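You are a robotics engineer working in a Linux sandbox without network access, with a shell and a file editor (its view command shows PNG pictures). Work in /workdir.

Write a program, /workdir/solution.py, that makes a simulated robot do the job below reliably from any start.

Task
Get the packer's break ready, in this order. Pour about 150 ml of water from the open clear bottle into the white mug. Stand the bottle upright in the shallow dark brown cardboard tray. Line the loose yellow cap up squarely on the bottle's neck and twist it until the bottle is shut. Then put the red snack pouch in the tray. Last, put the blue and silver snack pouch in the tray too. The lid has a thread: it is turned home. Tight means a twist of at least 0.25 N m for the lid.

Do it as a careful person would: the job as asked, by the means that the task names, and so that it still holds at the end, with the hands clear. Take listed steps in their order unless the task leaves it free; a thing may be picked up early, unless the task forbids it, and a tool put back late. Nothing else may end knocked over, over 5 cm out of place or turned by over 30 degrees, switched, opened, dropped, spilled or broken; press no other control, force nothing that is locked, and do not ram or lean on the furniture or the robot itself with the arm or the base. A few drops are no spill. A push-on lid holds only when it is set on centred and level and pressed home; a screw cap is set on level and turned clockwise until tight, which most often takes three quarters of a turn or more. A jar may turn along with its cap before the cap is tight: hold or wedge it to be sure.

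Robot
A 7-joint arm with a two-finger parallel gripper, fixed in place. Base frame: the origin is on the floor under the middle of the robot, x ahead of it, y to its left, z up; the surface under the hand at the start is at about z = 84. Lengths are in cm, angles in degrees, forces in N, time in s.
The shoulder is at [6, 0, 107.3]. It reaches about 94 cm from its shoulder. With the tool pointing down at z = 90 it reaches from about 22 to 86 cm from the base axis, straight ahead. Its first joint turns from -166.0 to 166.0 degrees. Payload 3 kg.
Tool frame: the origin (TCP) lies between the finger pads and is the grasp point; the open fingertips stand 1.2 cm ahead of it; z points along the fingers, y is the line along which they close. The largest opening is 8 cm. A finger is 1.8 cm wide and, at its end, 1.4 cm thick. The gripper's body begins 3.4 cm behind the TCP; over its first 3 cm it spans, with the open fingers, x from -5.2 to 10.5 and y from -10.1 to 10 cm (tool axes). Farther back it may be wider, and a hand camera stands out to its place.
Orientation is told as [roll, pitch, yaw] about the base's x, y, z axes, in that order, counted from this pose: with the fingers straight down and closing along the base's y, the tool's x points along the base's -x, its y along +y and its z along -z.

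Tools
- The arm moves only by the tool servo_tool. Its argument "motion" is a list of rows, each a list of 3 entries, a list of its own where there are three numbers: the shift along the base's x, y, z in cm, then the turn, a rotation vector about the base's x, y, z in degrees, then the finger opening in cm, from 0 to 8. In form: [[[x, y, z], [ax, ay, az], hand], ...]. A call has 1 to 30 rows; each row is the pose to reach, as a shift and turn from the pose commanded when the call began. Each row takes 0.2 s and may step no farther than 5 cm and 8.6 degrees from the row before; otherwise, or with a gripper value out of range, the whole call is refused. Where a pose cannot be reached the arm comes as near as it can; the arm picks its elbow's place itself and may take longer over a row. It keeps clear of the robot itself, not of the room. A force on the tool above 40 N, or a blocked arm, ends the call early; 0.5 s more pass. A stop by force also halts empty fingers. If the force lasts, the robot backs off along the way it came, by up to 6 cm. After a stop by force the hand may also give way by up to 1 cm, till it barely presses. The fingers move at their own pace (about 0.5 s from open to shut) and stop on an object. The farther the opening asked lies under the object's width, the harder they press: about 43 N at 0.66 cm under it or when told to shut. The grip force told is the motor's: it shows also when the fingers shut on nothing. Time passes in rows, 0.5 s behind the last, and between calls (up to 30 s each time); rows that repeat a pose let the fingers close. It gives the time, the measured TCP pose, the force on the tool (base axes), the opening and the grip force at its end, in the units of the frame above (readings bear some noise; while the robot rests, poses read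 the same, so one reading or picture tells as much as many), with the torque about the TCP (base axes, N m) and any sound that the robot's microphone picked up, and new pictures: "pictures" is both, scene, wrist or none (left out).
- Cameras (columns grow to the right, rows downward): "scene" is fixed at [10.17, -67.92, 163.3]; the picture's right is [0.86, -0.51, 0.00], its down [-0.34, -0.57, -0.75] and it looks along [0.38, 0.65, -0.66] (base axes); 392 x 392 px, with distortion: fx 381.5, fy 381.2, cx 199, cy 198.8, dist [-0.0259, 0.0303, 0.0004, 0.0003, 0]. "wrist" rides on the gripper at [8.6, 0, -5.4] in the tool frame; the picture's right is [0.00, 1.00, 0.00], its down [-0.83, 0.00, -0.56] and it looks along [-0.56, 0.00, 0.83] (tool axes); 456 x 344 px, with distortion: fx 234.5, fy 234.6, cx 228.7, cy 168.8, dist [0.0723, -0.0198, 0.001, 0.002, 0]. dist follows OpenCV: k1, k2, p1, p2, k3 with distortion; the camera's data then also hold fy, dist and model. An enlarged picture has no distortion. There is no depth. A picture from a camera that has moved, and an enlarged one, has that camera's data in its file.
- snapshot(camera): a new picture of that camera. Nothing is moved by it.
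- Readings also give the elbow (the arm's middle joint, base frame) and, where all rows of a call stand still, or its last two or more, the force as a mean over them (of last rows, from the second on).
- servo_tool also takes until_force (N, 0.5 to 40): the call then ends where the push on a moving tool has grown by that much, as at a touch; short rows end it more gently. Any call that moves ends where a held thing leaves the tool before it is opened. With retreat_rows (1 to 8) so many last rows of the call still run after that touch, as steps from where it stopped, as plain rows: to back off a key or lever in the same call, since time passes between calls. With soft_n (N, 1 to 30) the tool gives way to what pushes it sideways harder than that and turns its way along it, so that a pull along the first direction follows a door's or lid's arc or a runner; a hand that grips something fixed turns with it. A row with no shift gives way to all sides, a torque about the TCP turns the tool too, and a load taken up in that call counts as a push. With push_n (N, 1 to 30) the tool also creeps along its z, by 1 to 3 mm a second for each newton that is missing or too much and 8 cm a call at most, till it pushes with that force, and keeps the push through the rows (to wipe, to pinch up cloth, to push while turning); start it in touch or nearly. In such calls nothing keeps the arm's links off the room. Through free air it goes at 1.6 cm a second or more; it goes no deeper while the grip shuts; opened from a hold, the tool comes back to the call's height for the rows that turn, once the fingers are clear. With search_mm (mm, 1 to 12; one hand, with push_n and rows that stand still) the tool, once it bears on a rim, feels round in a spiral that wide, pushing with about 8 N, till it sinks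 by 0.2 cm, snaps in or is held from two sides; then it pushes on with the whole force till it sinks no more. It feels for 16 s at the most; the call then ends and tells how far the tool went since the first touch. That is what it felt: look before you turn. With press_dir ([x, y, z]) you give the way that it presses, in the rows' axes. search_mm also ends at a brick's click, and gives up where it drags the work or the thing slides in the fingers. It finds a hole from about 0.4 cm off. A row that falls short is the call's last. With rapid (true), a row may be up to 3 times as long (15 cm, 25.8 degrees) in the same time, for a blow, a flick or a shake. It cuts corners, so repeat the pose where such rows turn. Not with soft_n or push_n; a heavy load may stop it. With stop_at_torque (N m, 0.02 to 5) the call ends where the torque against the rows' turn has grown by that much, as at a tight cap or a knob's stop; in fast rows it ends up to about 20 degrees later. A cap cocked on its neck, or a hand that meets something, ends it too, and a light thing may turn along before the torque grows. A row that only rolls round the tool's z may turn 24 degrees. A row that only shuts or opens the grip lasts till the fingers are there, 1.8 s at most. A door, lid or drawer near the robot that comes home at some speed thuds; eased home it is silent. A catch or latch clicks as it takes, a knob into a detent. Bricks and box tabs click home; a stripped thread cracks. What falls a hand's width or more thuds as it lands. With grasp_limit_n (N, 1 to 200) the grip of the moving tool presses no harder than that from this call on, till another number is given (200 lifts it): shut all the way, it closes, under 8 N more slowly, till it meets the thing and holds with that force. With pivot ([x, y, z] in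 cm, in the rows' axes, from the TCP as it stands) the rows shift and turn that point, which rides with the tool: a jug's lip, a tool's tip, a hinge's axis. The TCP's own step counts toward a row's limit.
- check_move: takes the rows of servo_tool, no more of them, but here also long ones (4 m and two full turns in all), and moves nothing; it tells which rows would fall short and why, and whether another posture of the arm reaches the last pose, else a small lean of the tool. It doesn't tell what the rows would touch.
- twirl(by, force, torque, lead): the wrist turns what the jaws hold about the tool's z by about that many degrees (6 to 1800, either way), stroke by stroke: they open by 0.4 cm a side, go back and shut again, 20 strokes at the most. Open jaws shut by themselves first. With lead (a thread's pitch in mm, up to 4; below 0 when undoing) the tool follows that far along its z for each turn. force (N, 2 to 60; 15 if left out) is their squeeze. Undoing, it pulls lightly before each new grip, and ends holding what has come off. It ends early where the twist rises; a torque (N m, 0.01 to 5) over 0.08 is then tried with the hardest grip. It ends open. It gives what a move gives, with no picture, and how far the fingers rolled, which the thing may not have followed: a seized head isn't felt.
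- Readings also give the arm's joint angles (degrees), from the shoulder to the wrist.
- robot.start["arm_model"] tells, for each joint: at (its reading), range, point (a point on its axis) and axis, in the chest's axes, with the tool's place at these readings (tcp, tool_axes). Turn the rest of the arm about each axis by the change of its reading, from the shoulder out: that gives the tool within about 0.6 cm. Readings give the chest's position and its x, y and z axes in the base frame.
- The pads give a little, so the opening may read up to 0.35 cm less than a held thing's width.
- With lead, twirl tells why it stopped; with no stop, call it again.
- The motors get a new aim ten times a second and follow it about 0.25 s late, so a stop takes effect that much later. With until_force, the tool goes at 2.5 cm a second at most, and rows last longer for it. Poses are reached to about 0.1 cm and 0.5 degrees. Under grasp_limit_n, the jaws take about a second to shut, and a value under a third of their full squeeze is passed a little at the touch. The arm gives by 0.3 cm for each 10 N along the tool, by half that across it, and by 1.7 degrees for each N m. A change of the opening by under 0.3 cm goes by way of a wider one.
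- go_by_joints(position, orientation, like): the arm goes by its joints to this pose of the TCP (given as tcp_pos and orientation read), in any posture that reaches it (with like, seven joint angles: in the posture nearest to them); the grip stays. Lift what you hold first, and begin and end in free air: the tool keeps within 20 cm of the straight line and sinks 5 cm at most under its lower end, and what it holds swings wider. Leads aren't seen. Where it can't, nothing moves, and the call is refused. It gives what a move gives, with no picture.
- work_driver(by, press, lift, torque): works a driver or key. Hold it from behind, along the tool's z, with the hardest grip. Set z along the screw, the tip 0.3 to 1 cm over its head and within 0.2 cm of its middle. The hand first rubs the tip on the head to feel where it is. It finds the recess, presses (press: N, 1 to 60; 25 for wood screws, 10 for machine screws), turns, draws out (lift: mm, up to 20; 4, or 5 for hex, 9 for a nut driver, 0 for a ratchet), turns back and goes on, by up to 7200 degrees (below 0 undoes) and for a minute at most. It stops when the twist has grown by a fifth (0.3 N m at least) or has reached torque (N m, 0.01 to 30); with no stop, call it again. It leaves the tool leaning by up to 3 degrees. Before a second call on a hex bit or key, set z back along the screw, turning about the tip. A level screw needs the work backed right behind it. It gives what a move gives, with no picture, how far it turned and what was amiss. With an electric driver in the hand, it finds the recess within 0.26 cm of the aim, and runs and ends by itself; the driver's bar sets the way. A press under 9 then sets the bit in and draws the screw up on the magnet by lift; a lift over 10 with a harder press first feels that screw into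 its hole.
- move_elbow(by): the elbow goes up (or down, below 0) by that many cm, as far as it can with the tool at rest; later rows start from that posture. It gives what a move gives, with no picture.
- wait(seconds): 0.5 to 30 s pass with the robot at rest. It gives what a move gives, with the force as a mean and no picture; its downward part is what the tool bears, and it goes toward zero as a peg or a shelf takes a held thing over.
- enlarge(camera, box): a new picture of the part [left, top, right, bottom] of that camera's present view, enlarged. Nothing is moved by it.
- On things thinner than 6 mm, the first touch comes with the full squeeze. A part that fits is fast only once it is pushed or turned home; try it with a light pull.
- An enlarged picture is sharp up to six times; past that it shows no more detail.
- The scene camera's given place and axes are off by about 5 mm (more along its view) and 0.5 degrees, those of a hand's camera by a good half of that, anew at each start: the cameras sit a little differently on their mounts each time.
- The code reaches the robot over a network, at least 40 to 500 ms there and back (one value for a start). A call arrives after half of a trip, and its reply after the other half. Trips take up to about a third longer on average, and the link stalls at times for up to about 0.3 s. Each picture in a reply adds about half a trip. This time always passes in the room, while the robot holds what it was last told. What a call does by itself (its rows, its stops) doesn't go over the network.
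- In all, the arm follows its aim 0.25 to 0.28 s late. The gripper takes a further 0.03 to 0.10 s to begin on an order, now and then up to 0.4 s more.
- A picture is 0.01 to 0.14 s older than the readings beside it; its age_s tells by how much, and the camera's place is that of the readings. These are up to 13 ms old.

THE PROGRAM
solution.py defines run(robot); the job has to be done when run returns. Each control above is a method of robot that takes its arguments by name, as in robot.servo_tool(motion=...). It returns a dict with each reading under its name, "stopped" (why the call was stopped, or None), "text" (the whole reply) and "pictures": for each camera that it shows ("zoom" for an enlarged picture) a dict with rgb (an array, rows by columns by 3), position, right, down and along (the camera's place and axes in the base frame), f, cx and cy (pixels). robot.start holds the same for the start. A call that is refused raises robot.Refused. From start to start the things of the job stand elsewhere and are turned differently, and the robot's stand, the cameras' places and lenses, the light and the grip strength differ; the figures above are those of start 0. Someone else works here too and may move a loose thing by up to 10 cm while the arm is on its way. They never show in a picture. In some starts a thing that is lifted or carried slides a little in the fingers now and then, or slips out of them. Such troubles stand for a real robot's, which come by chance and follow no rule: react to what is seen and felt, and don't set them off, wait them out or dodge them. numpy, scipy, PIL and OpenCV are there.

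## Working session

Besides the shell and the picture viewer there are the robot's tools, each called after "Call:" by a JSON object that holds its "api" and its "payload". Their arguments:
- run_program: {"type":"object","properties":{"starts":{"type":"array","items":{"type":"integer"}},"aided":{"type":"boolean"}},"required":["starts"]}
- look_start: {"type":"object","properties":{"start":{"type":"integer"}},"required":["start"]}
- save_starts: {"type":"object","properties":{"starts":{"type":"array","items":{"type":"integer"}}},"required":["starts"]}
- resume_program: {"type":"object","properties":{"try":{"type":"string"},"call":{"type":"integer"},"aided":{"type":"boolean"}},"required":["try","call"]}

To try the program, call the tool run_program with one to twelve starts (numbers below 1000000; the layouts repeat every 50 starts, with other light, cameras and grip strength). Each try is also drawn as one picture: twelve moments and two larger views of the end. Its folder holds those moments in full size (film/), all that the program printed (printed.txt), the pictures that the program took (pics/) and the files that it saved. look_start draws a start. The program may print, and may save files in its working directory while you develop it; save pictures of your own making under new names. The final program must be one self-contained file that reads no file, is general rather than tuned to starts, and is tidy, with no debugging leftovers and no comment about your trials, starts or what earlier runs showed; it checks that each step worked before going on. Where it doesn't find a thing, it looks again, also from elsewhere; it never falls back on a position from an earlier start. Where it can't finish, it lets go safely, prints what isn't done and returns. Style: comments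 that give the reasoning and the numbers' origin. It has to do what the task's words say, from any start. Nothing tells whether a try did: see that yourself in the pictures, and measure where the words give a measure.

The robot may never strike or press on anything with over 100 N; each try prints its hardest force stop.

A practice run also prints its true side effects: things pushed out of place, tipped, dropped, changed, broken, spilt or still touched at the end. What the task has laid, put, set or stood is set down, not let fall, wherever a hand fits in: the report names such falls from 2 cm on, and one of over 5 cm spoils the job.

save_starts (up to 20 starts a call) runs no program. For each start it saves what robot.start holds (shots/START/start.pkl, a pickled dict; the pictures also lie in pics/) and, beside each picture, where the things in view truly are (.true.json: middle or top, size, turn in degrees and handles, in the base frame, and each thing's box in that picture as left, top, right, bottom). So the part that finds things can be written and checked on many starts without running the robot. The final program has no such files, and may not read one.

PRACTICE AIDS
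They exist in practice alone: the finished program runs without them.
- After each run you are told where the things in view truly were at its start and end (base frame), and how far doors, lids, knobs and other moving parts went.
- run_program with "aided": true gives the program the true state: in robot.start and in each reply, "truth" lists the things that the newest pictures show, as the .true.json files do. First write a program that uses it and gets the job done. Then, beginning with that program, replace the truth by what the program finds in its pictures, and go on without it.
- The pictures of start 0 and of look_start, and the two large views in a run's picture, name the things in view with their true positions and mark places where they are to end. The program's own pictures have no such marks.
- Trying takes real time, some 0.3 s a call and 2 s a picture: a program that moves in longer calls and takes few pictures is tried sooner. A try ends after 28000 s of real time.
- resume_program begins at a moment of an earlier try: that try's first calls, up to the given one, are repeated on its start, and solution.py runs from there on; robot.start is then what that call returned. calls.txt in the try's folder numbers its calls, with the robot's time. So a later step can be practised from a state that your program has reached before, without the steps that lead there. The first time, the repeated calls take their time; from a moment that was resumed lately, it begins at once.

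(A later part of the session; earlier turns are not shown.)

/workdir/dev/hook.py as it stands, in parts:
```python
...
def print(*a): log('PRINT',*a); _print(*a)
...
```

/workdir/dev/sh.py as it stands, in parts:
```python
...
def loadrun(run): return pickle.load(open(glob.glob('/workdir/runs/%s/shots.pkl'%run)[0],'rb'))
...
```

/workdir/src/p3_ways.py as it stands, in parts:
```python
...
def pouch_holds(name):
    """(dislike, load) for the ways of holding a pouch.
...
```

Call:
{"api": "run_program", "payload": {"starts": [423,426,437,607,609,619,620,636], "aided": true}}

```text
start 423: the program ran to its end; ended at 842 s after 350 calls; force stops 0; side effects: mug was pushed out of place; picture: runs/039_start423/film.png
truly, at the start (base frame, cm): water bottle middle [45.7, 37.1, 94.6], turned -55.0 degrees; mug middle [48.8, 8.5, 88.7], turned -55.0 degrees; card tray inside top [59.1, 54.2, 84.4], turned 90.0 degrees; snack pouch middle [40.1, 61.9, 91.1], turned -72.0 degrees; card tray middle [59.1, 54.2, 86.7], turned 90.0 degrees; snack pouch middle [55.8, 16.0, 89.5], turned -151.0 degrees; lid middle [22.6, 43.8, 84.6], turned -45.0 degrees
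truly, at the end (base frame, cm): water bottle middle [62.0, 47.7, 95.0], turned -23.0 degrees; mug middle [44.7, 10.2, 88.7], turned -12.0 degrees; card tray inside top [59.2, 54.0, 84.4], turned 89.0 degrees; snack pouch middle [56.7, 59.7, 91.4], turned -75.0 degrees; card tray middle [59.2, 54.0, 86.7], turned 89.0 degrees; snack pouch middle [55.6, 48.0, 89.9], turned -93.0 degrees; lid middle [62.0, 47.7, 105.4], turned -174.0 degrees; huge carton right flap middle [31.5, 90.4, 97.5], turned to 241.0 degrees (shut 0.0, open 150.0); wide carton right flap middle [31.7, 92.1, 104.0], turned to 226.2 degrees (shut 0.0, open 150.0); ochre carton right flap middle [29.5, 92.3, 110.3], turned to 217.2 degrees (shut 0.0, open 150.0); large carton right flap middle [28.2, 94.2, 113.9], turned to 214.3 degrees (shut 0.0, open 150.0); small carton left flap middle [73.7, 25.2, 99.0], turned to 108.0 degrees (shut 0.0, open 110.0)
truly, parts that move: small carton front flap turns from 0 (shut) to 110 (open) degrees: 104 at the start, 104 to 104 on the way, 104 at the end; small carton left flap turns from 0 (shut) to 110 (open) degrees: 108 at the start, 108 to 108 on the way, 108 at the end; small carton back flap turns from 0 (shut) to 110 (open) degrees: 102 at the start, 102 to 102 on the way, 102 at the end; small carton right flap turns from 0 (shut) to 110 (open) degrees: 98 at the start, 98 to 98 on the way, 98 at the end; ctrl key slides from 0 (shut) to 3 (open) mm: -0 at the start, -0 to -0 on the way, -0 at the end; shift key slides from 0 (shut) to 3 (open) mm: -0 at the start, -0 to -0 on the way, -0 at the end; alt key slides from 0 (shut) to 3 (open) mm: -0 at the start, -0 to -0 on the way, -0 at the end; caps key slides from 0 (shut) to 3 (open) mm: -0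 at the start, -0 to -0 on the way, -0 at the end
Trouble: the pouch did not come down on the floor of the tray
Trouble: the blue is not in the fingers
The break is ready.

start 426: the program ran to its end; ended at 748 s after 326 calls; force stops 0; side effects: none; picture: runs/039_start426/film.png
truly, at the start (base frame, cm): water bottle middle [28.2, 50.0, 94.6], turned -74.0 degrees; mug middle [42.5, 27.8, 88.7], turned -3.0 degrees; snack pouch middle [53.0, 66.8, 91.1], turned -125.0 degrees; card tray middle [69.0, 48.5, 86.7], turned 92.0 degrees; snack pouch middle [47.3, 10.7, 89.5], turned -106.0 degrees
truly, at the end (base frame, cm): water bottle middle [72.2, 42.1, 95.0], turned 102.0 degrees; mug middle [42.5, 27.8, 88.7], turned -3.0 degrees; card tray inside top [69.1, 48.3, 84.4], turned 92.0 degrees; snack pouch middle [66.5, 46.1, 91.4], turned -137.0 degrees; card tray middle [69.1, 48.3, 86.7], turned 92.0 degrees; snack pouch middle [65.7, 54.8, 89.9], turned 65.0 degrees; small carton left flap middle [73.4, 24.9, 99.0], turned to 108.0 degrees (shut 0.0, open 110.0); wide carton right flap middle [31.7, 92.1, 104.0], turned to 226.2 degrees (shut 0.0, open 150.0); ochre carton right flap middle [29.6, 92.3, 110.3], turned to 217.2 degrees (shut 0.0, open 150.0)
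truly, parts that move: small carton front flap turns from 0 (shut) to 110 (open) degrees: 104 at the start, 104 to 104 on the way, 104 at the end; small carton right flap turns from 0 (shut) to 110 (open) degrees: 98 at the start, 98 to 98 on the way, 98 at the end; small carton left flap turns from 0 (shut) to 110 (open) degrees: 108 at the start, 108 to 108 on the way, 108 at the end; small carton back flap turns from 0 (shut) to 110 (open) degrees: 102 at the start, 102 to 102 on the way, 102 at the end; huge carton right flap turns from 0 (shut) to 150 (open) degrees: 241 at the start, 241 to 241 on the way, 241 at the end; wide carton right flap turns from 0 (shut) to 150 (open) degrees: 226.2 at the start, 226.2 to 226.2 on the way, 226.2 at the end; ochre carton right flap turns from 0 (shut) to 150 (open) degrees: 217.2 at the start, 217.2 to 217.2 on the way, 217.2 at the end; ctrl key slides from 0 (shut) to 3 (open) mm: -0 at the start, -0 to -0 on the way, -0 at the end
Trouble: the pouch did not come down on the floor of the tray
The break is ready.

start 437: the program ran to its end; ended at 773 s after 387 calls; force stops 0; side effects: none; picture: runs/039_start437/film.png
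truly, at the start (base frame, cm): water bottle middle [34.3, 49.7, 94.6], turned 155.0 degrees; mug middle [51.1, 11.7, 88.7], turned -56.0 degrees; card tray inside top [77.9, 40.2, 84.4], turned -4.0 degrees; snack pouch middle [49.3, 59.6, 91.1], turned 72.0 degrees; card tray middle [77.9, 40.2, 86.7], turned -4.0 degrees; snack pouch middle [39.6, 25.1, 89.5], turned 17.0 degrees; lid middle [26.2, 40.3, 84.6], turned -45.0 degrees
truly, at the end (base frame, cm): water bottle middle [84.1, 37.0, 95.0], turned 96.0 degrees; card tray inside top [77.9, 40.2, 84.4], turned -5.0 degrees; snack pouch middle [76.9, 40.8, 91.4], turned 100.0 degrees; card tray middle [77.9, 40.2, 86.7], turned -5.0 degrees; snack pouch middle [71.2, 39.1, 89.9], turned 103.0 degrees; lid middle [84.1, 37.0, 105.4], turned -153.0 degrees; small carton left flap middle [76.9, 21.4, 99.0], turned to 108.0 degrees (shut 0.0, open 110.0); small carton back flap middle [88.2, 19.6, 99.5], turned to 102.0 degrees (shut 0.0, open 110.0); small carton front flap middle [78.6, 10.0, 99.5], turned to 104.0 degrees (shut 0.0, open 110.0); small carton middle [83.4, 14.8, 90.2], turned -45.0 degrees; ctrl key middle [100.4, 43.5, 85.7], slid to -0.0 (shut 0.0, open 0.3); shift key middle [102.3, 44.4, 85.7], slid to -0.0 (shut 0.0, open 0.3); alt key middle [102.4, 41.5, 85.7], slid to -0.0 (shut 0.0, open 0.3)
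truly, parts that move: small carton left flap turns from 0 (shut) to 110 (open) degrees: 108 at the start, 108 to 108 on the way, 108 at the end; small carton front flap turns from 0 (shut) to 110 (open) degrees: 104 at the start, 104 to 104 on the way, 104 at the end; small carton back flap turns from 0 (shut) to 110 (open) degrees: 102 at the start, 102 to 102 on the way, 102 at the end; small carton right flap turns from 0 (shut) to 110 (open) degrees: 98 at the start, 98 to 98 on the way, 98 at the end; ochre carton right flap turns from 0 (shut) to 150 (open) degrees: 217.2 at the start, 217.2 to 217.2 on the way, 217.2 at the end; large carton right flap turns from 0 (shut) to 150 (open) degrees: 214.3 at the start, 214.3 to 214.3 on the way, 214.3 at the end; wide carton right flap turns from 0 (shut) to 150 (open) degrees: 226.2 at the start, 226.2 to 226.2 on the way, 226.2 at the end; huge carton right flap turns from 0 (shut) to 150 (open) degrees: 241 at the start, 241 to 241 on the way, 241 at the end
The break is ready.

start 607: the program ran to its end; ended at 810 s after 448 calls; force stops 0; side effects: none; picture: runs/039_start607/film.png
truly, at the start (base frame, cm): water bottle middle [44.7, 27.3, 94.6], turned 0.0 degrees; mug middle [26.3, 29.3, 88.7], turned 108.0 degrees; card tray inside top [81.0, 47.1, 84.4], turned -41.0 degrees; snack pouch middle [64.3, 58.9, 91.1], turned -89.0 degrees; card tray middle [81.0, 47.1, 86.7], turned -41.0 degrees; snack pouch middle [74.0, 7.0, 89.5], turned -162.0 degrees; lid middle [22.6, 43.8, 84.6], turned -45.0 degrees
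truly, at the end (base frame, cm): water bottle middle [84.5, 42.7, 95.0], turned 58.0 degrees; mug middle [26.3, 29.3, 88.7], turned 108.0 degrees; card tray inside top [81.3, 46.8, 84.4], turned -41.0 degrees; snack pouch middle [64.3, 58.9, 91.1], turned -89.0 degrees; card tray middle [81.3, 46.8, 86.7], turned -41.0 degrees; snack pouch middle [74.0, 7.0, 89.5], turned -162.0 degrees; lid middle [23.8, 43.2, 84.6], turned -22.0 degrees
truly, parts that move: small carton front flap turns from 0 (shut) to 110 (open) degrees: 104 at the start, 104 to 104 on the way, 104 at the end; small carton left flap turns from 0 (shut) to 110 (open) degrees: 108 at the start, 108 to 108 on the way, 108 at the end; small carton right flap turns from 0 (shut) to 110 (open) degrees: 98 at the start, 98 to 98 on the way, 98 at the end; small carton back flap turns from 0 (shut) to 110 (open) degrees: 102 at the start, 102 to 102 on the way, 102 at the end; ctrl key slides from 0 (shut) to 3 (open) mm: -0 at the start, -0 to -0 on the way, -0 at the end; alt key slides from 0 (shut) to 3 (open) mm: -0 at the start, -0 to -0 on the way, -0 at the end; shift key slides from 0 (shut) to 3 (open) mm: -0 at the start, -0 to -0 on the way, -0 at the end; caps key slides from 0 (shut) to 3 (open) mm: -0 at the start, -0 to -0 on the way, -0 at the end
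Trouble: no clear way to the bottle's neck
Trouble: no clear way to the bottle's neck
Trouble: no clear way to the bottle's neck
Trouble: no clear way to the bottle's neck
Trouble: no clear way to the bottle's neck
Trouble: no clear way to the bottle's neck
Trouble: no clear way to the bottle's neck
Trouble: no clear way to the bottle's neck
Given up (a step has failed 8 times). Not done: shutting the bottle, putting the red pouch in the tray, putting the blue pouch in the tray

start 609: the program ran to its end; ended at 949 s after 446 calls; force stops 0; side effects: none; picture: runs/039_start609/film.png
truly, at the start (base frame, cm): water bottle middle [21.3, 43.2, 94.6], turned 136.0 degrees; mug middle [53.5, 38.1, 88.7], turned -53.0 degrees; card tray inside top [63.1, 68.4, 84.4], turned -112.0 degrees; snack pouch middle [45.1, 52.9, 91.1], turned -43.0 degrees; card tray middle [63.1, 68.4, 86.7], turned -112.0 degrees; snack pouch middle [53.5, 15.8, 89.5], turned 23.0 degrees; lid middle [29.7, 43.9, 84.6], turned -45.0 degrees
truly, at the end (base frame, cm): water bottle middle [63.6, 61.2, 95.0], turned -99.0 degrees; mug middle [53.5, 38.1, 88.7], turned -53.0 degrees; card tray inside top [63.2, 68.1, 84.4], turned -112.0 degrees; snack pouch middle [61.2, 71.4, 91.4], turned -79.0 degrees; card tray middle [63.2, 68.1, 86.7], turned -112.0 degrees; snack pouch middle [57.7, 63.0, 89.9], turned -78.0 degrees; lid middle [63.6, 61.2, 105.4], turned 146.0 degrees; huge carton right flap middle [38.5, 90.4, 97.5], turned to 241.0 degrees (shut 0.0, open 150.0); wide carton right flap middle [38.8, 92.1, 104.0], turned to 226.2 degrees (shut 0.0, open 150.0); ochre carton right flap middle [36.6, 92.3, 110.3], turned to 217.2 degrees (shut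 0.0, open 150.0); large carton right flap middle [35.3, 94.2, 113.9], turned to 214.3 degrees (shut 0.0, open 150.0); tall carton right flap middle [33.6, 95.8, 117.8], turned to 213.3 degrees (shut 0.0, open 150.0)
truly, parts that move: small carton left flap turns from 0 (shut) to 110 (open) degrees: 108 at the start, 108 to 108 on the way, 108 at the end; small carton front flap turns from 0 (shut) to 110 (open) degrees: 104 at the start, 104 to 104 on the way, 104 at the end; wide carton front flap turns from 0 (shut) to 150 (open) degrees: 221.2 at the start, 221.2 to 221.2 on the way, 221.2 at the end; ochre carton front flap turns from 0 (shut) to 150 (open) degrees: 218.2 at the start, 218.2 to 218.2 on the way, 218.2 at the end; huge carton front flap turns from 0 (shut) to 150 (open) degrees: 236 at the start, 236 to 236 on the way, 236 at the end; small carton back flap turns from 0 (shut) to 110 (open) degrees: 102 at the start, 102 to 102 on the way, 102 at the end; huge carton right flap turns from 0 (shut) to 150 (open) degrees: 241 at the start, 241 to 241 on the way, 241 at the end; ochre carton right flap turns from 0 (shut) to 150 (open) degrees: 217.2 at the start, 217.2 to 217.2 on the way, 217.2 at the end
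Trouble: the blue is not in the fingers
Trouble: the pouch did not come down on the floor of the tray
Trouble: the blue is not in the fingers
The break is ready.

start 619: the program ran to its end; ended at 649 s after 293 calls; force stops 0; side effects: none; picture: runs/039_start619/film.png
truly, at the start (base frame, cm): water bottle middle [35.2, 54.9, 94.6], turned 16.0 degrees; mug middle [55.7, 34.1, 88.7], turned -50.0 degrees; card tray inside top [73.3, 48.3, 84.4], turned -132.0 degrees; snack pouch middle [65.3, 68.0, 91.1], turned -105.0 degrees; card tray middle [73.3, 48.3, 86.7], turned -132.0 degrees; snack pouch middle [45.5, 27.5, 89.5], turned 27.0 degrees
truly, at the end (base frame, cm): water bottle middle [71.3, 41.7, 95.0], turned -31.0 degrees; mug middle [55.7, 34.1, 88.7], turned -50.0 degrees; card tray inside top [73.3, 48.2, 84.4], turned -132.0 degrees; snack pouch middle [75.2, 54.6, 91.4], turned -178.0 degrees; card tray middle [73.3, 48.2, 86.7], turned -132.0 degrees; snack pouch middle [68.4, 47.1, 89.9], turned -112.0 degrees; lid middle [71.3, 41.7, 105.4], turned 113.0 degrees; small carton left flap middle [76.9, 28.5, 99.0], turned to 108.0 degrees (shut 0.0, open 110.0); small carton back flap middle [88.2, 26.7, 99.5], turned to 102.0 degrees (shut 0.0, open 110.0); huge carton right flap middle [35.0, 94.0, 97.5], turned to 241.0 degrees (shut 0.0, open 150.0)
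truly, parts that move: small carton left flap turns from 0 (shut) to 110 (open) degrees: 108 at the start, 108 to 108 on the way, 108 at the end; small carton front flap turns from 0 (shut) to 110 (open) degrees: 104 at the start, 104 to 104 on the way, 104 at the end; small carton back flap turns from 0 (shut) to 110 (open) degrees: 102 at the start, 102 to 102 on the way, 102 at the end; ochre carton right flap turns from 0 (shut) to 150 (open) degrees: 217.2 at the start, 217.2 to 217.2 on the way, 217.2 at the end; wide carton right flap turns from 0 (shut) to 150 (open) degrees: 226.2 at the start, 226.2 to 226.2 on the way, 226.2 at the end; huge carton right flap turns from 0 (shut) to 150 (open) degrees: 241 at the start, 241 to 241 on the way, 241 at the end; large carton right flap turns from 0 (shut) to 150 (open) degrees: 214.3 at the start, 214.3 to 214.3 on the way, 214.3 at the end; tall carton right flap turns from 0 (shut) to 150 (open) degrees: 213.3 at the start, 213.3 to 213.3 on the way, 213.3 at the end
The break is ready.

start 620: the program ran to its end; ended at 1537 s after 697 calls; force stops 2, the hardest at 40 N; side effects: none; picture: runs/039_start620/film.png
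truly, at the start (base frame, cm): water bottle middle [26.0, 37.6, 94.6], turned 155.0 degrees; mug middle [40.7, 23.5, 88.7], turned 164.0 degrees; card tray inside top [63.0, 64.7, 84.4], turned 175.0 degrees; snack pouch middle [19.9, 65.0, 91.1], turned 52.0 degrees; card tray middle [63.0, 64.7, 86.7], turned 175.0 degrees; snack pouch middle [48.0, 13.6, 89.5], turned -66.0 degrees; lid middle [8.5, 50.9, 84.6], turned -45.0 degrees
truly, at the end (base frame, cm): water bottle middle [63.0, 67.8, 95.0], turned -175.0 degrees; mug middle [40.7, 23.6, 88.7], turned 164.0 degrees; card tray inside top [62.6, 65.2, 84.4], turned 173.0 degrees; snack pouch middle [67.7, 61.6, 91.4], turned 162.0 degrees; card tray middle [62.6, 65.2, 86.7], turned 173.0 degrees; snack pouch middle [57.1, 62.5, 88.0], turned -69.0 degrees; lid middle [63.0, 67.8, 105.4], turned -101.0 degrees; small carton left flap middle [59.2, 32.0, 99.0], turned to 108.0 degrees (shut 0.0, open 110.0); huge carton right flap middle [17.4, 97.5, 97.5], turned to 241.0 degrees (shut 0.0, open 150.0); wide carton right flap middle [17.6, 99.1, 104.0], turned to 226.2 degrees (shut 0.0, open 150.0); ctrl key middle [82.7, 54.1, 85.7], slid to -0.0 (shut 0.0, open 0.3); small carton back flap middle [70.5, 30.2, 99.5], turned to 102.0 degrees (shut 0.0, open 110.0); shift key middle [84.6, 55.0, 85.7], slid to -0.0 (shut 0.0, open 0.3)
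truly, parts that move: small carton front flap turns from 0 (shut) to 110 (open) degrees: 104 at the start, 104 to 104 on the way, 104 at the end; small carton right flap turns from 0 (shut) to 110 (open) degrees: 98 at the start, 98 to 98 on the way, 98 at the end; small carton left flap turns from 0 (shut) to 110 (open) degrees: 108 at the start, 108 to 108 on the way, 108 at the end; small carton back flap turns from 0 (shut) to 110 (open) degrees: 102 at the start, 102 to 102 on the way, 102 at the end; ctrl key slides from 0 (shut) to 3 (open) mm: -0 at the start, -0 to -0 on the way, -0 at the end; alt key slides from 0 (shut) to 3 (open) mm: -0 at the start, -0 to -0 on the way, -0 at the end; shift key slides from 0 (shut) to 3 (open) mm: -0 at the start, -0 to -0 on the way, -0 at the end; caps key slides from 0 (shut) to 3 (open) mm: -0 at the start, -0 to -0 on the way, -0 at the end
Trouble: the pouch did not come down on the floor of the tray
Trouble: no clear way to the blue
Trouble: the blue is not in the fingers
Trouble: the blue is never where it was seen
The break is ready.

start 636: the program ran to its end; ended at 824 s after 348 calls; force stops 0; side effects: none; picture: runs/039_start636/film.png
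truly, at the start (base frame, cm): water bottle middle [22.9, 46.4, 94.6], turned -72.0 degrees; mug middle [40.6, 37.9, 88.7], turned 158.0 degrees; card tray inside top [41.6, 70.9, 84.4], turned -168.0 degrees; snack pouch middle [13.5, 82.7, 91.1], turned 104.0 degrees; card tray middle [41.6, 70.9, 86.7], turned -168.0 degrees; snack pouch middle [73.7, 44.5, 89.5], turned -19.0 degrees; tall carton front flap middle [-38.9, 52.5, 118.3], turned to 211.3 degrees (shut 0.0, open 150.0); large carton front flap middle [-39.0, 49.5, 114.3], turned to 213.3 degrees (shut 0.0, open 150.0); tall carton right flap middle [-19.0, 76.5, 117.8], turned to 213.3 degrees (shut 0.0, open 150.0); large carton right flap middle [-16.6, 76.6, 113.9], turned to 214.3 degrees (shut 0.0, open 150.0); ochre carton right flap middle [-14.4, 76.1, 110.3], turned to 217.2 degrees (shut 0.0, open 150.0); ochre carton front flap middle [-39.6, 46.7, 110.4], turned to 218.2 degrees (shut 0.0, open 150.0); wide carton front flap middle [-38.8, 44.4, 104.8], turned to 221.2 degrees (shut 0.0, open 150.0); wide carton right flap middle [-12.7, 77.5, 104.0], turned to 226.2 degrees (shut 0.0, open 150.0); huge carton right flap middle [-11.7, 76.2, 97.5], turned to 241.0 degrees (shut 0.0, open 150.0); huge carton front flap middle [-40.2, 43.1, 98.1], turned to 236.0 degrees (shut 0.0, open 150.0)
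truly, at the end (base frame, cm): water bottle middle [34.6, 72.6, 95.0], turned -42.0 degrees; mug middle [40.6, 37.9, 88.7], turned 158.0 degrees; snack pouch middle [42.1, 70.8, 91.4], turned -132.0 degrees; card tray middle [41.5, 71.1, 86.7], turned -169.0 degrees; snack pouch middle [47.7, 69.4, 89.9], turned 41.0 degrees; lid middle [34.6, 72.6, 105.4], turned -168.0 degrees; small carton left flap middle [64.3, 59.5, 99.0], turned to 108.0 degrees (shut 0.0, open 110.0); small carton front flap middle [73.5, 52.7, 99.5], turned to 104.0 degrees (shut 0.0, open 110.0); small carton back flap middle [73.5, 66.2, 99.5], turned to 102.0 degrees (shut 0.0, open 110.0); small carton middle [73.5, 59.5, 90.2], turned 0.0 degrees; small carton right flap middle [82.2, 59.5, 99.1], turned to 98.0 degrees (shut 0.0, open 110.0)
truly, parts that move: tall carton front flap turns from 0 (shut) to 150 (open) degrees: 211.3 at the start, 211.3 to 211.3 on the way, 211.3 at the end; large carton front flap turns from 0 (shut) to 150 (open) degrees: 213.3 at the start, 213.3 to 213.3 on the way, 213.3 at the end; tall carton right flap turns from 0 (shut) to 150 (open) degrees: 213.3 at the start, 213.3 to 213.3 on the way, 213.3 at the end; large carton right flap turns from 0 (shut) to 150 (open) degrees: 214.3 at the start, 214.3 to 214.3 on the way, 214.3 at the end; ochre carton right flap turns from 0 (shut) to 150 (open) degrees: 217.2 at the start, 217.2 to 217.2 on the way, 217.2 at the end; ochre carton front flap turns from 0 (shut) to 150 (open) degrees: 218.2 at the start, 218.2 to 218.2 on the way, 218.2 at the end; wide carton front flap turns from 0 (shut) to 150 (open) degrees: 221.2 at the start, 221.2 to 221.2 on the way, 221.2 at the end; wide carton right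 flap turns from 0 (shut) to 150 (open) degrees: 226.2 at the start, 226.2 to 226.2 on the way, 226.2 at the end
The break is ready.
```

```bash
cd /workdir; for s in 423 426; do echo == $s; sed -n '/screw_cap() ->/,$p' runs/039_start$s/log.txt | grep -v "None q\[" | sed 's/  */ /g' | cut -c1-170 | head -52; done
```

```text
== 423
 482 screw_cap() -> None cpu5
<red 0.50 #72> 489 inspect(red) -> False [ 40.03 61.89 84. 291.28 0. ] ERR -0.07 -0.01 3 cpu5
 489 make_room(red+blue) -> False cpu5
~ 522 go([80]) -> Plan(22.0 (red:-90/70,0) q[ 68 6 6 121 -95 49 -58]) 
<0.71 #73><0.56 #73> 523 still_there(red) -> True [ 40.05 61.82 84. 289.18 0. ] ERR -0.05 -0.08 1 
<0.55 #74><0.53 #74> 528 still_there(red) -> True [ 40.05 61.8 84. 288.5 0. ] ERR -0.05 -0.10 0 
 552 lift() -> None w5.07 sq27 foot[40.01 61.93 96.1 ] red[40.2, 61.8, 103.2] y-70 t2 
~ 555 go([80]) -> Plan(21.0 (red:-90/70,[ 56.55 60.01 84.4 -75.78 0. ],0) q[ 42 26 15 95 -100 42 -68]) 
<0.79 #75> 555 still_there(cap) -> True [ 62.15 47.68 104.71 0. 0. ] ERR 0.15 -0.02 0 
 562 set_down(10) -> 84.40 w5.07 sq27 foot[56.56 60.12 84.4 ] red[56.7, 60.0, 91.5] y-75 t2 
<red 0.50 #77> 572 inspect(red) -> False [ 56.99 59.64 84.4 284.16 0. ] ERR 0.29 -0.06 0 cpu6
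<tra 0.73 #79> 585 inspect(tray) -> False [59.34 53.86 84. 88.67 0. ] ERR 0.14 -0.14 0 
 585 put_in_tray(red+blue) -> None cpu31
 585 stow(red) -> None cpu53
~ POSTURE 589.10 [ 70. -1. -32. 125. -53. 74. -58.] [ 61. -1. -23. 126. -52. 74. -58.] None
<blu 0.69 #81> 592 inspect(blue) -> False [ 55.64 15.79 84. 201.79 0. ] ERR -0.16 -0.21 -7 cpu7
 592 make_room(blue) -> False 
~ 623 go([345]) -> Plan(16.2 (blue:-90/54,0) q[ 32 5 11 115 -50 88 -54]) 
<0.78 #82><0.70 #82> 624 still_there(blue) -> True [ 55.66 15.79 84. 201.97 0. ] ERR -0.14 -0.21 -7 
<0.81 #83><0.72 #83> 629 still_there(blue) -> True [ 55.67 15.76 84. 202.25 0. ] ERR -0.13 -0.24 -6 
 639 lift() -> None w5.76 sq27 foot[55.58 15.86 96.07] blue[55.6, 16.0, 101.7] y-150 t2 
~~ 645 go([180]) -> Plan(11.7 (blue:-90/54,[ 55.99 47.33 84.4 -91.33 0. ],1) q[ 81 6 -26 118 -68 44 -76]) 
<0.74 #84> 645 still_there(cap) -> True [ 62.13 47.65 104.71 0. 0. ] ERR 0.13 -0.05 0 
 650 set_down(10) -> 88.97 w5.57 sq26 foot[55.89 47.36 88.97] blue[56.0, 47.2, 94.8] y-81 t6 
PRINT Trouble: the pouch did not come down on the floor of the tray
~ SOUND 657.00 heard thud
~ POSTURE 657.00 [ 51. 13. -18. 105. -40. 96. -50.] [ 55. 12. -21. 106. -41. 92. -52.] the held thing left the tool; the commanded pose is now the measured one
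PRINT Trouble: the blue is not in the fingers
 661 let_go() -> None 
~ POSTURE 664.50 [ 72. 7. -28. 116. -116. 12. -54.] [ 64. 7. -19. 117. -116. 14. -56.] None
<tra 0.72 #86> 669 inspect(tray) -> False [59.35 53.76 84. 88.77 0. ] ERR 0.15 -0.24 0 
<cap 0.70 #88> 676 inspect(bottle) -> False [62.15 47.53 84.4 0. 0. ] ERR 0.15 -0.17 0 
<red 0.51 #90> 682 inspect(red) -> False [ 56.83 59.39 84.4 280.66 0. ] ERR 0.13 -0.31 -4 cpu5
 682 stow(red) -> None cpu5
<blu 0.75 #94> 709 inspect(blue) -> True [59.94 14.96 86.3 83.12 90. ] ERR -5.56 1.06 178 tilt103 cpu8
 709 inspect(blue) -> True [59.94 14.96 86.3 83.12 90. ] ERR -5.56 1.06 178 tilt103 cpu12
~~~ 730 go([306]) -> Plan(23.6 [-11.48 8.01 -0. ] q[-33 8 57 135 -87 44 -57]) 
<blu 0.73 #96> 762 inspect(blue) -> False [ 47.95 22.25 86.3 258.98 -90. ] ERR -5.55 0.95 3 tilt103 cpu7
 762 push(blue,[576]) -> None cpu9
 762 drag_clear(blue) -> None cpu10
 762 make_room(blue) -> False 
~ 786 go([105]) -> Plan(24.6 (blue:-90/82,0) q[ 7 5 15 115 3 67 -149]) 
<0.68 #97><0.69 #97> 788 still_there(blue) -> True [ 47.93 22.28 86.3 258.7 -90. ] ERR -5.57 0.98 3 tilt103 
<0.59 #98><0.64 #98> 792 still_there(blue) -> True [ 47.96 22.32 86.3 258.76 -90. ] ERR -5.54 1.02 3 tilt103 
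 802 lift() -> None w5.89 sq27 foot[48.01 22.14 98.37] blue[53.5, 21.4, 97.9] y-103 t102 
~ 807 go([128]) -> Plan(20.4 (blue:-90/82,[ 56.01 47.23 84.4 -91.23 0. ],1) q[ 68 9 -6 123 -102 64 -47]) 
<0.63 #99> 807 still_there(cap) -> True [ 62.18 47.63 104.71 0. 0. ] ERR 0.18 -0.07 0 
 815 set_down(10) -> 84.59 w5.85 sq26 foot[56.07 47.2 84.59] blue[56.5, 47.5, 90.2] y-99 t12 
<blu 0.59 #101> 825 inspect(blue) -> False [ 55.93 47.57 84.4 254.55 0. ] ERR 0.33 -0.43 -12 cpu8
<tra 0.68 #103> 842 inspect(tray) -> False [59.2 53.99 84. 89.14 0. ] ERR 0.00 -0.01 0 
 842 put_in_tray(blue) -> None cpu13
 842 stow(blue) -> None cpu45
== 426
 458 screw_cap() -> None cpu4
<red 0.63 #72> 463 inspect(red) -> False [ 52.96 66.8 84. 240.56 0. ] ERR -0.04 0.00 5 cpu6
 463 go([0]) -> None 
 463 make_room(red+blue) -> False cpu56
~ 498 go([40]) -> Plan(33.9 (red:-30/76,0) q[ 70 19 -11 105 -119 31 -46]) 
<0.62 #73><0.60 #73> 499 still_there(red) -> True [ 52.96 66.8 84. 240.56 0. ] ERR -0.04 0.00 5 
<0.61 #74><0.59 #74> 502 still_there(red) -> True [ 52.89 66.87 84. 238.31 0. ] ERR -0.11 0.07 3 
 524 lift() -> None w4.25 sq24 foot[52.86 66.82 95.86] red[53.0, 66.9, 102.9] y-125 t0 
~ 527 go([76]) -> Plan(32.2 (red:-30/76,[ 66.31 46.15 84.4 226.88 0. ],1) q[ 28 9 15 119 -129 34 -41]) 
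<0.64 #75> 527 still_there(cap) -> True [ 72.24 42.07 104.68 0. 0. ] ERR 0.04 -0.03 0 
 534 set_down(10) -> 84.70 w4.17 sq22 foot[66.34 46.19 84.7 ] red[66.5, 46.3, 91.5] y-137 t2 
<red 0.58 #77> 543 inspect(red) -> False [ 66.31 45.97 84.4 224.9 0. ] ERR -0.19 -0.13 1 cpu7
<tra 0.75 #79> 555 inspect(tray) -> False [69.14 48.3 84. 92.68 0. ] ERR 0.04 -0.00 0 
 555 put_in_tray(red+blue) -> None cpu32
 555 stow(red) -> None cpu106
<blu 0.74 #81> 561 inspect(blue) -> False [ 47.44 10.96 84. 259.18 0. ] ERR 0.14 0.26 5 cpu8
 561 make_room(blue) -> False 
~ 596 go([45]) -> Plan(14.7 (blue:90/40,0) q[ 1 11 6 101 11 107 18]) 
<0.87 #82><0.78 #82> 597 still_there(blue) -> True [ 47.43 10.94 84. 259.18 0. ] ERR 0.13 0.24 5 
<0.78 #83><0.74 #83> 600 still_there(blue) -> True [ 47.4 10.99 84. 258.31 0. ] ERR 0.10 0.29 4 
 610 lift() -> None w5.91 sq24 foot[47.31 11.02 95.91] blue[47.4, 11.1, 101.5] y-106 t0 
~~ 616 go([46]) -> Plan(13.9 (blue:90/40,[65.64 54.74 84.4 62.68 0. ],0) q[ 54 49 -7 49 -35 75 -96]) 
<0.59 #84> 616 still_there(cap) -> True [ 72.3 41.99 104.68 0. 0. ] ERR 0.10 -0.11 0 
 620 set_down(10) -> 89.44 w5.89 sq24 foot[65.58 54.8 89.44] blue[65.4, 54.7, 95.0] y58 t1 
PRINT Trouble: the pouch did not come down on the floor of the tray
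~~ POSTURE 629.30 [ 11. -2. 14. 118. -21. 98. -31.] [ 32. -2. -6. 118. -22. 98. -31.] None
 630 go([145]) -> Plan(0.2 -30.00 q[ 11 -2 14 118 -21 98 -31]) 
 638 set_down(14.05) -> 83.96 w5.72 sq23 foot[47.39 11.01 83.96] blue[47.5, 11.2, 89.7] y-32 t3 
 641 put_aside(f) -> None 
 641 let_go() -> None 
<tra 0.74 #86> 649 inspect(tray) -> False [69.1 48.32 84. 91.69 0. ] ERR 0.00 0.02 0 
<cap 0.60 #88> 654 inspect(bottle) -> False [72.25 41.92 84.4 0. 0. ] ERR 0.05 -0.18 0 
<red 0.49 #90> 659 inspect(red) -> False [ 66.57 46.21 84.4 228.73 0. ] ERR 0.07 0.11 5 cpu5
 659 stow(red) -> None cpu5
~~ POSTURE 667.30 [ 49. 6. -16. 114. -30. 100. -36.] [ 55. 7. -22. 114. -29. 100. -36.] None
<blu 0.81 #92> 670 inspect(blue) -> False [ 47.91 10.99 84. 327.34 0. ] ERR 0.11 -0.01 -2 cpu7
 670 make_room(blue) -> False 
~ 699 go([60]) -> Plan(14.6 (blue:90/40,0) q[ 20 7 8 106 -20 103 -27]) 
<0.85 #93><0.81 #93> 700 still_there(blue) -> True [ 47.89 10.97 84. 327.62 0. ] ERR 0.09 -0.03 -2 
<0.81 #94><0.81 #94> 704 still_there(blue) -> True [ 47.89 10.98 84. 327.34 0. ] ERR 0.09 -0.02 -2 
 713 lift() -> None w5.73 sq24 foot[47.9 10.94 96.03] blue[47.8, 11.0, 101.6] y-30 t0 
~~ 719 go([37]) -> Plan(14.3 (blue:90/40,[65.71 54.82 84.4 61.69 0. ],0) q[ 54 51 -8 46 -34 76 -96]) 
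<0.59 #95> 719 still_there(cap) -> True [ 72.25 42.02 104.68 0. 0. ] ERR 0.05 -0.08 0 
 726 set_down(10) -> 84.43 w5.74 sq24 foot[65.72 54.83 84.43] blue[65.6, 54.8, 90.0] y65 t1 
<blu 0.63 #97> 735 inspect(blue) -> False [65.75 54.8 84.4 63.19 0. ] ERR 0.05 -0.00 -1 cpu8
<tra 0.72 #99> 748 inspect(tray) -> False [69.1 48.37 84. 92.4 0. ] ERR 0.00 0.07 0 
 748 put_in_tray(blue) -> None cpu12
 748 stow(blue) -> None cpu37
PRINT The break is ready.
```

```bash
cd /workdir; for s in 609 620; do echo == $s; sed -n '/screw_cap() ->/,$p' runs/039_start$s/log.txt | grep -v "None q\[\|POSTURE.*None\|still_there\|inspect(bottle\|make_room.*False\|stow(red\|let_go" | sed 's/  */ /g;s/<[^>]*>//g;s/ q\[[^]]*\]//' | cut -c1-150 | head -48; done; grep "corner_costs\|go(\[..\?\]) -> Plan(.*((\|inspect(tray\|inspect(bottle" runs/039_start607/log.txt | sed 's/  */ /g' | head -7
```

```text
== 609
 478 screw_cap() -> None cpu5
 485 inspect(red) -> False [ 45.14 52.58 84. -47.58 0. ] ERR 0.04 -0.32 -4 cpu6
 485 go([0]) -> None 
~~~~ 526 go([35]) -> Plan(31.7 (red:-90/54,0)) 
 548 lift() -> None w5.83 sq29 foot[45.26 52.58 95.85] red[45.3, 52.8, 102.9] y-43 t1 
~~~ 557 go([38]) -> Plan(20.0 (red:-90/54,[ 61.27 70.88 84.4 -81.83 0. ],0)) 
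 564 set_down(10) -> 84.40 w5.76 sq26 foot[61.17 70.76 84.4 ] red[61.4, 71.0, 91.6] y-79 t3 
 572 inspect(red) -> False [ 60.88 71.28 84.4 278.79 0. ] ERR -0.32 -0.12 -2 cpu6
 584 inspect(tray) -> False [63.2 67.94 84. 68.13 0. ] ERR 0.00 -0.16 0 
 584 put_in_tray(red+blue) -> None cpu19
 591 inspect(blue) -> False [53.62 15.88 84. 18.88 0. ] ERR 0.12 0.08 -4 cpu8
~ 623 go([90]) -> Plan(14.3 (blue:-90/54,0)) 
 STOP 637.00 [ 53.77 15.03 101.58] stopped in row 7: the held thing left the tool; the commanded pose is now the measured one
PRINT Trouble: the blue is not in the fingers
 653 inspect(tray) -> False [63.21 67.94 84. 68.03 0. ] ERR 0.01 -0.16 0 
 665 inspect(red) -> False [ 60.85 71.26 84.4 278.15 0. ] ERR -0.35 -0.14 -2 cpu5
 676 inspect(blue) -> True [55.96 14.92 84. 27.26 0. ] ERR -0.04 0.12 -3 cpu8
~~ 704 go([95]) -> Plan(14.1 (blue:-90/54,0)) 
 718 lift() -> None w5.97 sq29 foot[56.07 14.67 95.68] blue[55.9, 14.7, 101.3] y31 t1 
HALFHALF~~~ 729 go([80]) -> Plan(12.6 (blue:-90/54,[ 57.77 63.02 84.4 -81.97 0. ],1)) 
 734 set_down(10) -> 88.80 w5.62 sq26 foot[57.68 63.09 88.8 ] blue[58.1, 62.9, 94.7] y-75 t6 
PRINT Trouble: the pouch did not come down on the floor of the tray
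~~ 742 go([225]) -> Plan(0.1 -180.00) 
 749 set_down(14.01) -> 83.90 w5.62 sq26 foot[55.94 14.69 83.9 ] blue[55.7, 14.3, 89.8] y-173 t6 
 753 put_aside(f) -> None 
 760 inspect(tray) -> False [63.29 67.91 84. 68.37 0. ] ERR 0.09 -0.19 0 
 771 inspect(red) -> False [ 60.81 71.24 84.4 278.23 0. ] ERR -0.39 -0.16 -2 cpu5
 782 inspect(blue) -> False [ 55.18 14.4 84. 178.79 0. ] ERR -0.22 -0.10 -4 cpu6
~ 809 go([50]) -> Plan(14.5 (blue:-90/54,0)) 
 STOP 822.50 [ 55.34 15.17 102.55] stopped in row 8: the held thing left the tool; the commanded pose is now the measured one
PRINT Trouble: the blue is not in the fingers
 834 inspect(tray) -> False [63.2 67.93 84. 68.15 0. ] ERR -0.00 -0.17 0 
 845 inspect(red) -> False [ 60.76 71.19 84.4 276.29 0. ] ERR -0.44 -0.21 -4 cpu6
 871 inspect(blue) -> False [ 51.39 16.29 84. 178.67 0. ] ERR -0.21 -0.01 -5 cpu7
 871 inspect(blue) -> True [ 51.39 16.29 84. 178.67 0. ] ERR -0.21 -0.01 -5 cpu15
~ 900 go([75]) -> Plan(14.3 (blue:-90/54,0)) 
 915 lift() -> None w5.87 sq29 foot[51.36 16.09 96.23] blue[51.5, 16.2, 101.7] y-176 t0 
~~ 920 go([80]) -> Plan(13.2 (blue:-90/54,[ 57.77 62.99 84.4 -81.85 0. ],1)) 
 927 set_down(10) -> 84.37 w5.87 sq28 foot[57.71 62.92 84.37] blue[57.6, 63.0, 89.9] y-78 t1 
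 935 inspect(blue) -> False [ 57.8 62.68 84.4 272.63 0. ] ERR 0.10 -0.32 -9 cpu8
 948 inspect(tray) -> False [63.17 67.95 84. 67.67 0. ] ERR -0.03 -0.15 0 
 948 put_in_tray(blue) -> None cpu13
 948 stow(blue) -> None cpu46
PRINT The break is ready.
== 620
 455 screw_cap() -> None cpu5
 464 inspect(red) -> False [19.99 64.98 84. 50.67 0. ] ERR 0.09 -0.02 -1 cpu6
 464 go([0]) -> None 
~~ 501 go([15]) -> Plan(31.7 (red:90/30,0)) 
 522 lift() -> None w5.03 sq44 foot[20.08 65.12 96. ] red[20.0, 65.4, 103.2] y56 t3 
~~ 529 go([13]) -> Plan(29.5 (red:90/30,[ 68.27 61.52 84.4 158.18 0. ],1)) 
 536 set_down(10) -> 84.37 w5.03 sq43 foot[68.28 61.48 84.37] red[68.1, 61.4, 91.6] y162 t3 
 546 inspect(red) -> False [ 67.69 61.57 84.4 162.3 0. ] ERR -0.01 -0.03 0 cpu6
 559 inspect(tray) -> False [62.71 65.23 84. -6.8 0. ] ERR 0.11 0.03 0 
 559 put_in_tray(red+blue) -> None cpu22
 568 inspect(blue) -> False [ 48.02 13.41 84. 288.37 0. ] ERR 0.02 -0.19 -5 cpu9
~~ 603 go([43]) -> Plan(15.6 [ 6.41 -1.16 -0. ]) 
 628 inspect(tray) -> False [62.78 65.03 84. -7.23 0. ] ERR 0.18 -0.17 0 
 628 make_room(blue) -> True cpu4
~~ 654 go([210]) -> Plan(25.4 (blue:-100/20,0)) 
 668 lift() -> None w5.38 sq43 foot[48.2 13.36 95.98] blue[48.3, 13.5, 101.6] y-64 t1 
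~~ 676 go([100]) -> Plan(12.1 (blue:-100/20,[ 55.83 62.69 84.4 157.77 0. ],0)) 
 680 set_down(10) -> 89.10 w4.82 sq37 foot[55.91 62.71 89.1 ] blue[55.4, 61.8, 95.1] y177 t17 
PRINT Trouble: the pouch did not come down on the floor of the tray
~~ 691 go([176]) -> Plan(0.5 -150.00) 
 698 set_down(13.97) -> 84.05 w4.55 sq40 foot[48.04 13.23 84.05] blue[48.6, 11.9, 90.2] y-126 t28 
 702 put_aside(f) -> None 
 710 inspect(tray) -> False [62.81 65.13 84. -7.6 0. ] ERR 0.21 -0.07 0 
 722 inspect(red) -> False [ 67.56 61.47 84.4 164.31 0. ] ERR -0.14 -0.13 2 cpu4
 751 inspect(blue) -> True [45.41 18.62 86.3 29.35 90. ] ERR -2.39 5.22 177 tilt90 cpu6
 751 inspect(blue) -> True [45.41 18.62 86.3 29.35 90. ] ERR -2.39 5.22 177 tilt90 cpu14
~ 777 go([275]) -> Plan(24.1 (blue:90/70,0)) 
 800 inspect(blue) -> False [ 50.79 8.43 86.3 211.44 90. ] ERR 2.99 -4.97 0 tilt90 cpu9
 800 inspect(blue) -> True [ 50.79 8.43 86.3 211.44 90. ] ERR 2.99 -4.97 0 tilt90 cpu16
 800 go([0]) -> None 
 826 inspect(blue) -> True [ 50.75 8.61 86.3 211.49 90. ] ERR 2.95 -4.79 0 tilt90 cpu8
 826 inspect(blue) -> True [ 50.75 8.61 86.3 211.49 90. ] ERR 2.95 -4.79 0 tilt90 cpu16
 826 go([0]) -> None 
 839 inspect(blue) -> False [ 50.86 8.45 86.3 211.64 90. ] ERR 3.06 -4.95 0 tilt90 cpu10
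PRINT Trouble: no clear way to the blue
 865 inspect(tray) -> False [62.68 65.16 84. -6.3 0. ] ERR 0.08 -0.04 0 
 880 inspect(red) -> False [ 67.58 61.44 84.4 163.16 0. ] ERR -0.12 -0.16 1 cpu6
 911 inspect(blue) -> True [ 50.79 8.59 86.3 211.96 90. ] ERR 2.99 -4.81 0 tilt90 cpu8
 911 inspect(blue) -> True [ 50.79 8.59 86.3 211.96 90. ] ERR 2.99 -4.81 0 tilt90 cpu17
~ 922 go([96]) -> Plan(118.3 [ 4.62 5.26 -0. ]) 
 STOP 935.40 [46.29 11.59 90.43] stopped in row 3: the force on the tool passed its limit at 40 N (the readings are from after the stop); the commande
 956 inspect(blue) -> True [44.84 18.36 86.3 38. 90. ] ERR -3.16 4.76 -173 tilt90 cpu8
 956 inspect(blue) -> True [44.84 18.36 86.3 38. 90. ] ERR -3.16 4.76 -173 tilt90 cpu17
 956 push(blue,[144]) -> None cpu17
 956 drag_clear(blue) -> None cpu17
~~ 992 go([315]) -> Plan(24.4 (blue:90/70,0)) 
 STOP 1005.50 [49.08 12.28 95.29] stopped in row 7: the held thing left the tool; the commanded pose is now the measured one
PRINT Trouble: the blue is not in the fingers
<tra 0.93 #49> 214 inspect(tray) -> False [ 81.42 46.95 84. -41.3 0. ] ERR 0.42 -0.15 0 
 214 corner_costs() -> {(1, 1):109.38,(1, -1):17.76,(-1, 1):114.94,(-1, -1):23.22} cpu20
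~~ 241 go([20]) -> Plan(21.8 ((1,-1),-15) q[ 19 53 33 59 -125 64 -72]) 
<bot 1.40 #52> 264 inspect(bottle) -> True [84.65 42.59 84.4 0. 0. ] ERR 0.15 -0.11 0 
<tra 0.65 #54> 270 inspect(tray) -> False [ 81.56 46.56 84. -40.86 0. ] ERR 0.26 -0.24 0 
<tra 0.62 #61> 322 inspect(tray) -> False [ 81.37 46.44 84. -41.85 0. ] ERR 0.07 -0.36 0 
<bot 1.43 #65> 341 inspect(bottle) -> False [84.65 42.59 84.4 0. 0. ] ERR 0.15 -0.11 0 
```

```bash
cd /workdir; sed -n '/corner_costs/,/stand_bottle() ->/p' runs/039_start607/log.txt | sed 's/  */ /g' | cut -c1-170; cd dev; cat > t50.py <<'E'
from sh import *
D=loadrun('039_start423'); last=None
for i,s in enumerate(D['shots']):
    m=s['T'].get('mug'); k=m and (m['centre'],m['yaw'])
    if k!=last: print(i,k); last=k
for n in('red','blue'):
    print(n,' '.join('%d/%d%s:%.1f(h%.1f)'%(round(np.degrees(np.arctan2(-l.axes[1,0],l.axes[1,1]))),round(np.degrees(np.arccos(np.clip(-l.axes[2,2],-1,1)))),'',d,(-l.foot@l.axes)[2]) for d,l in pouch_holds(n) if round(np.degrees(np.arctan2(-l.axes[1,0],l.axes[1,1])))%90==0))
E
python3 t50.py; python3 sh.py 038_start526 3 - 118 119 120 121 94 93
```

```text
 214 corner_costs() -> {(1, 1):109.38,(1, -1):17.76,(-1, 1):114.94,(-1, -1):23.22} cpu20
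~~ 241 go([20]) -> Plan(21.8 ((1,-1),-15) q[ 19 53 33 59 -125 64 -72]) 
<tra 0.72 #49> 241 scene_place(tray) -> [ 80.47 46.96 84. 138.46 0. ] 
 243 check_hold([0. 0. 3.]) -> None w5.87 sq32 foot[84.06 42.7 96.56] bottle[84.3, 42.6, 106.9] y60 t0 
 248 set_down(10) -> 84.64 w5.87 sq32 foot[84.26 42.74 84.64] bottle[84.5, 42.7, 95.0] y60 t0 
 253 set_down(1.20) -> 84.66 w5.87 sq32 foot[84.25 40.64 84.66] bottle[84.5, 40.6, 95.0] y60 t0 
~~ 262 go([64]) -> Plan(0.2 None q[ 30 35 2 68 -42 39 -125]) 
<bot 1.40 #52> 264 inspect(bottle) -> True [84.65 42.59 84.4 0. 0. ] ERR 0.15 -0.11 0 
~ 267 go([69]) -> Plan(1.2 None q[ 42 48 -2 58 -50 53 -101]) 
<tra 0.65 #54> 270 inspect(tray) -> False [ 81.56 46.56 84. -40.86 0. ] ERR 0.26 -0.24 0 
 270 stand_bottle() -> None cpu23
0 ([48.8, 8.5, 88.7], -55.0)
95 ([44.7, 10.2, 88.7], -12.0)
red -90/0:12.0(h11.2) -90/20:12.2(h11.2) -90/30:12.3(h11.2) -90/40:12.4(h11.2) -90/54:10.1(h10.6) -90/70:0.7(h8.2) -90/82:0.8(h8.2) 90/20:13.2(h11.2) 90/40:13.4(h11.2) 90/0:12.0(h11.2) 90/20:6.2(h9.7) 90/30:1.5(h8.5) 90/40:0.4(h8.2) 90/54:0.5(h8.2) 90/70:0.7(h8.2) 90/82:0.8(h8.2) -90/20:7.2(h9.7) -90/40:1.4(h8.2) 180/88:0.0(h7.0) 0/76:0.0(h7.0) 0/88:0.0(h7.0)
blue -90/0:2.4(h8.0) -90/20:3.8(h8.3) -90/30:3.9(h8.3) -90/40:4.0(h8.3) -90/54:1.7(h7.7) -90/70:0.7(h7.4) -90/82:0.8(h7.4) 90/20:4.8(h8.3) 90/40:5.0(h8.3) 90/0:2.4(h8.0) 90/20:0.2(h7.4) 90/30:0.3(h7.4) 90/40:0.4(h7.4) 90/54:0.5(h7.4) 90/70:0.7(h7.4) 90/82:0.8(h7.4) -90/20:1.2(h7.4) -90/40:1.4(h7.4) 180/76:0.0(h5.2) 180/88:0.0(h5.2) 0/88:0.0(h5.2)
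```

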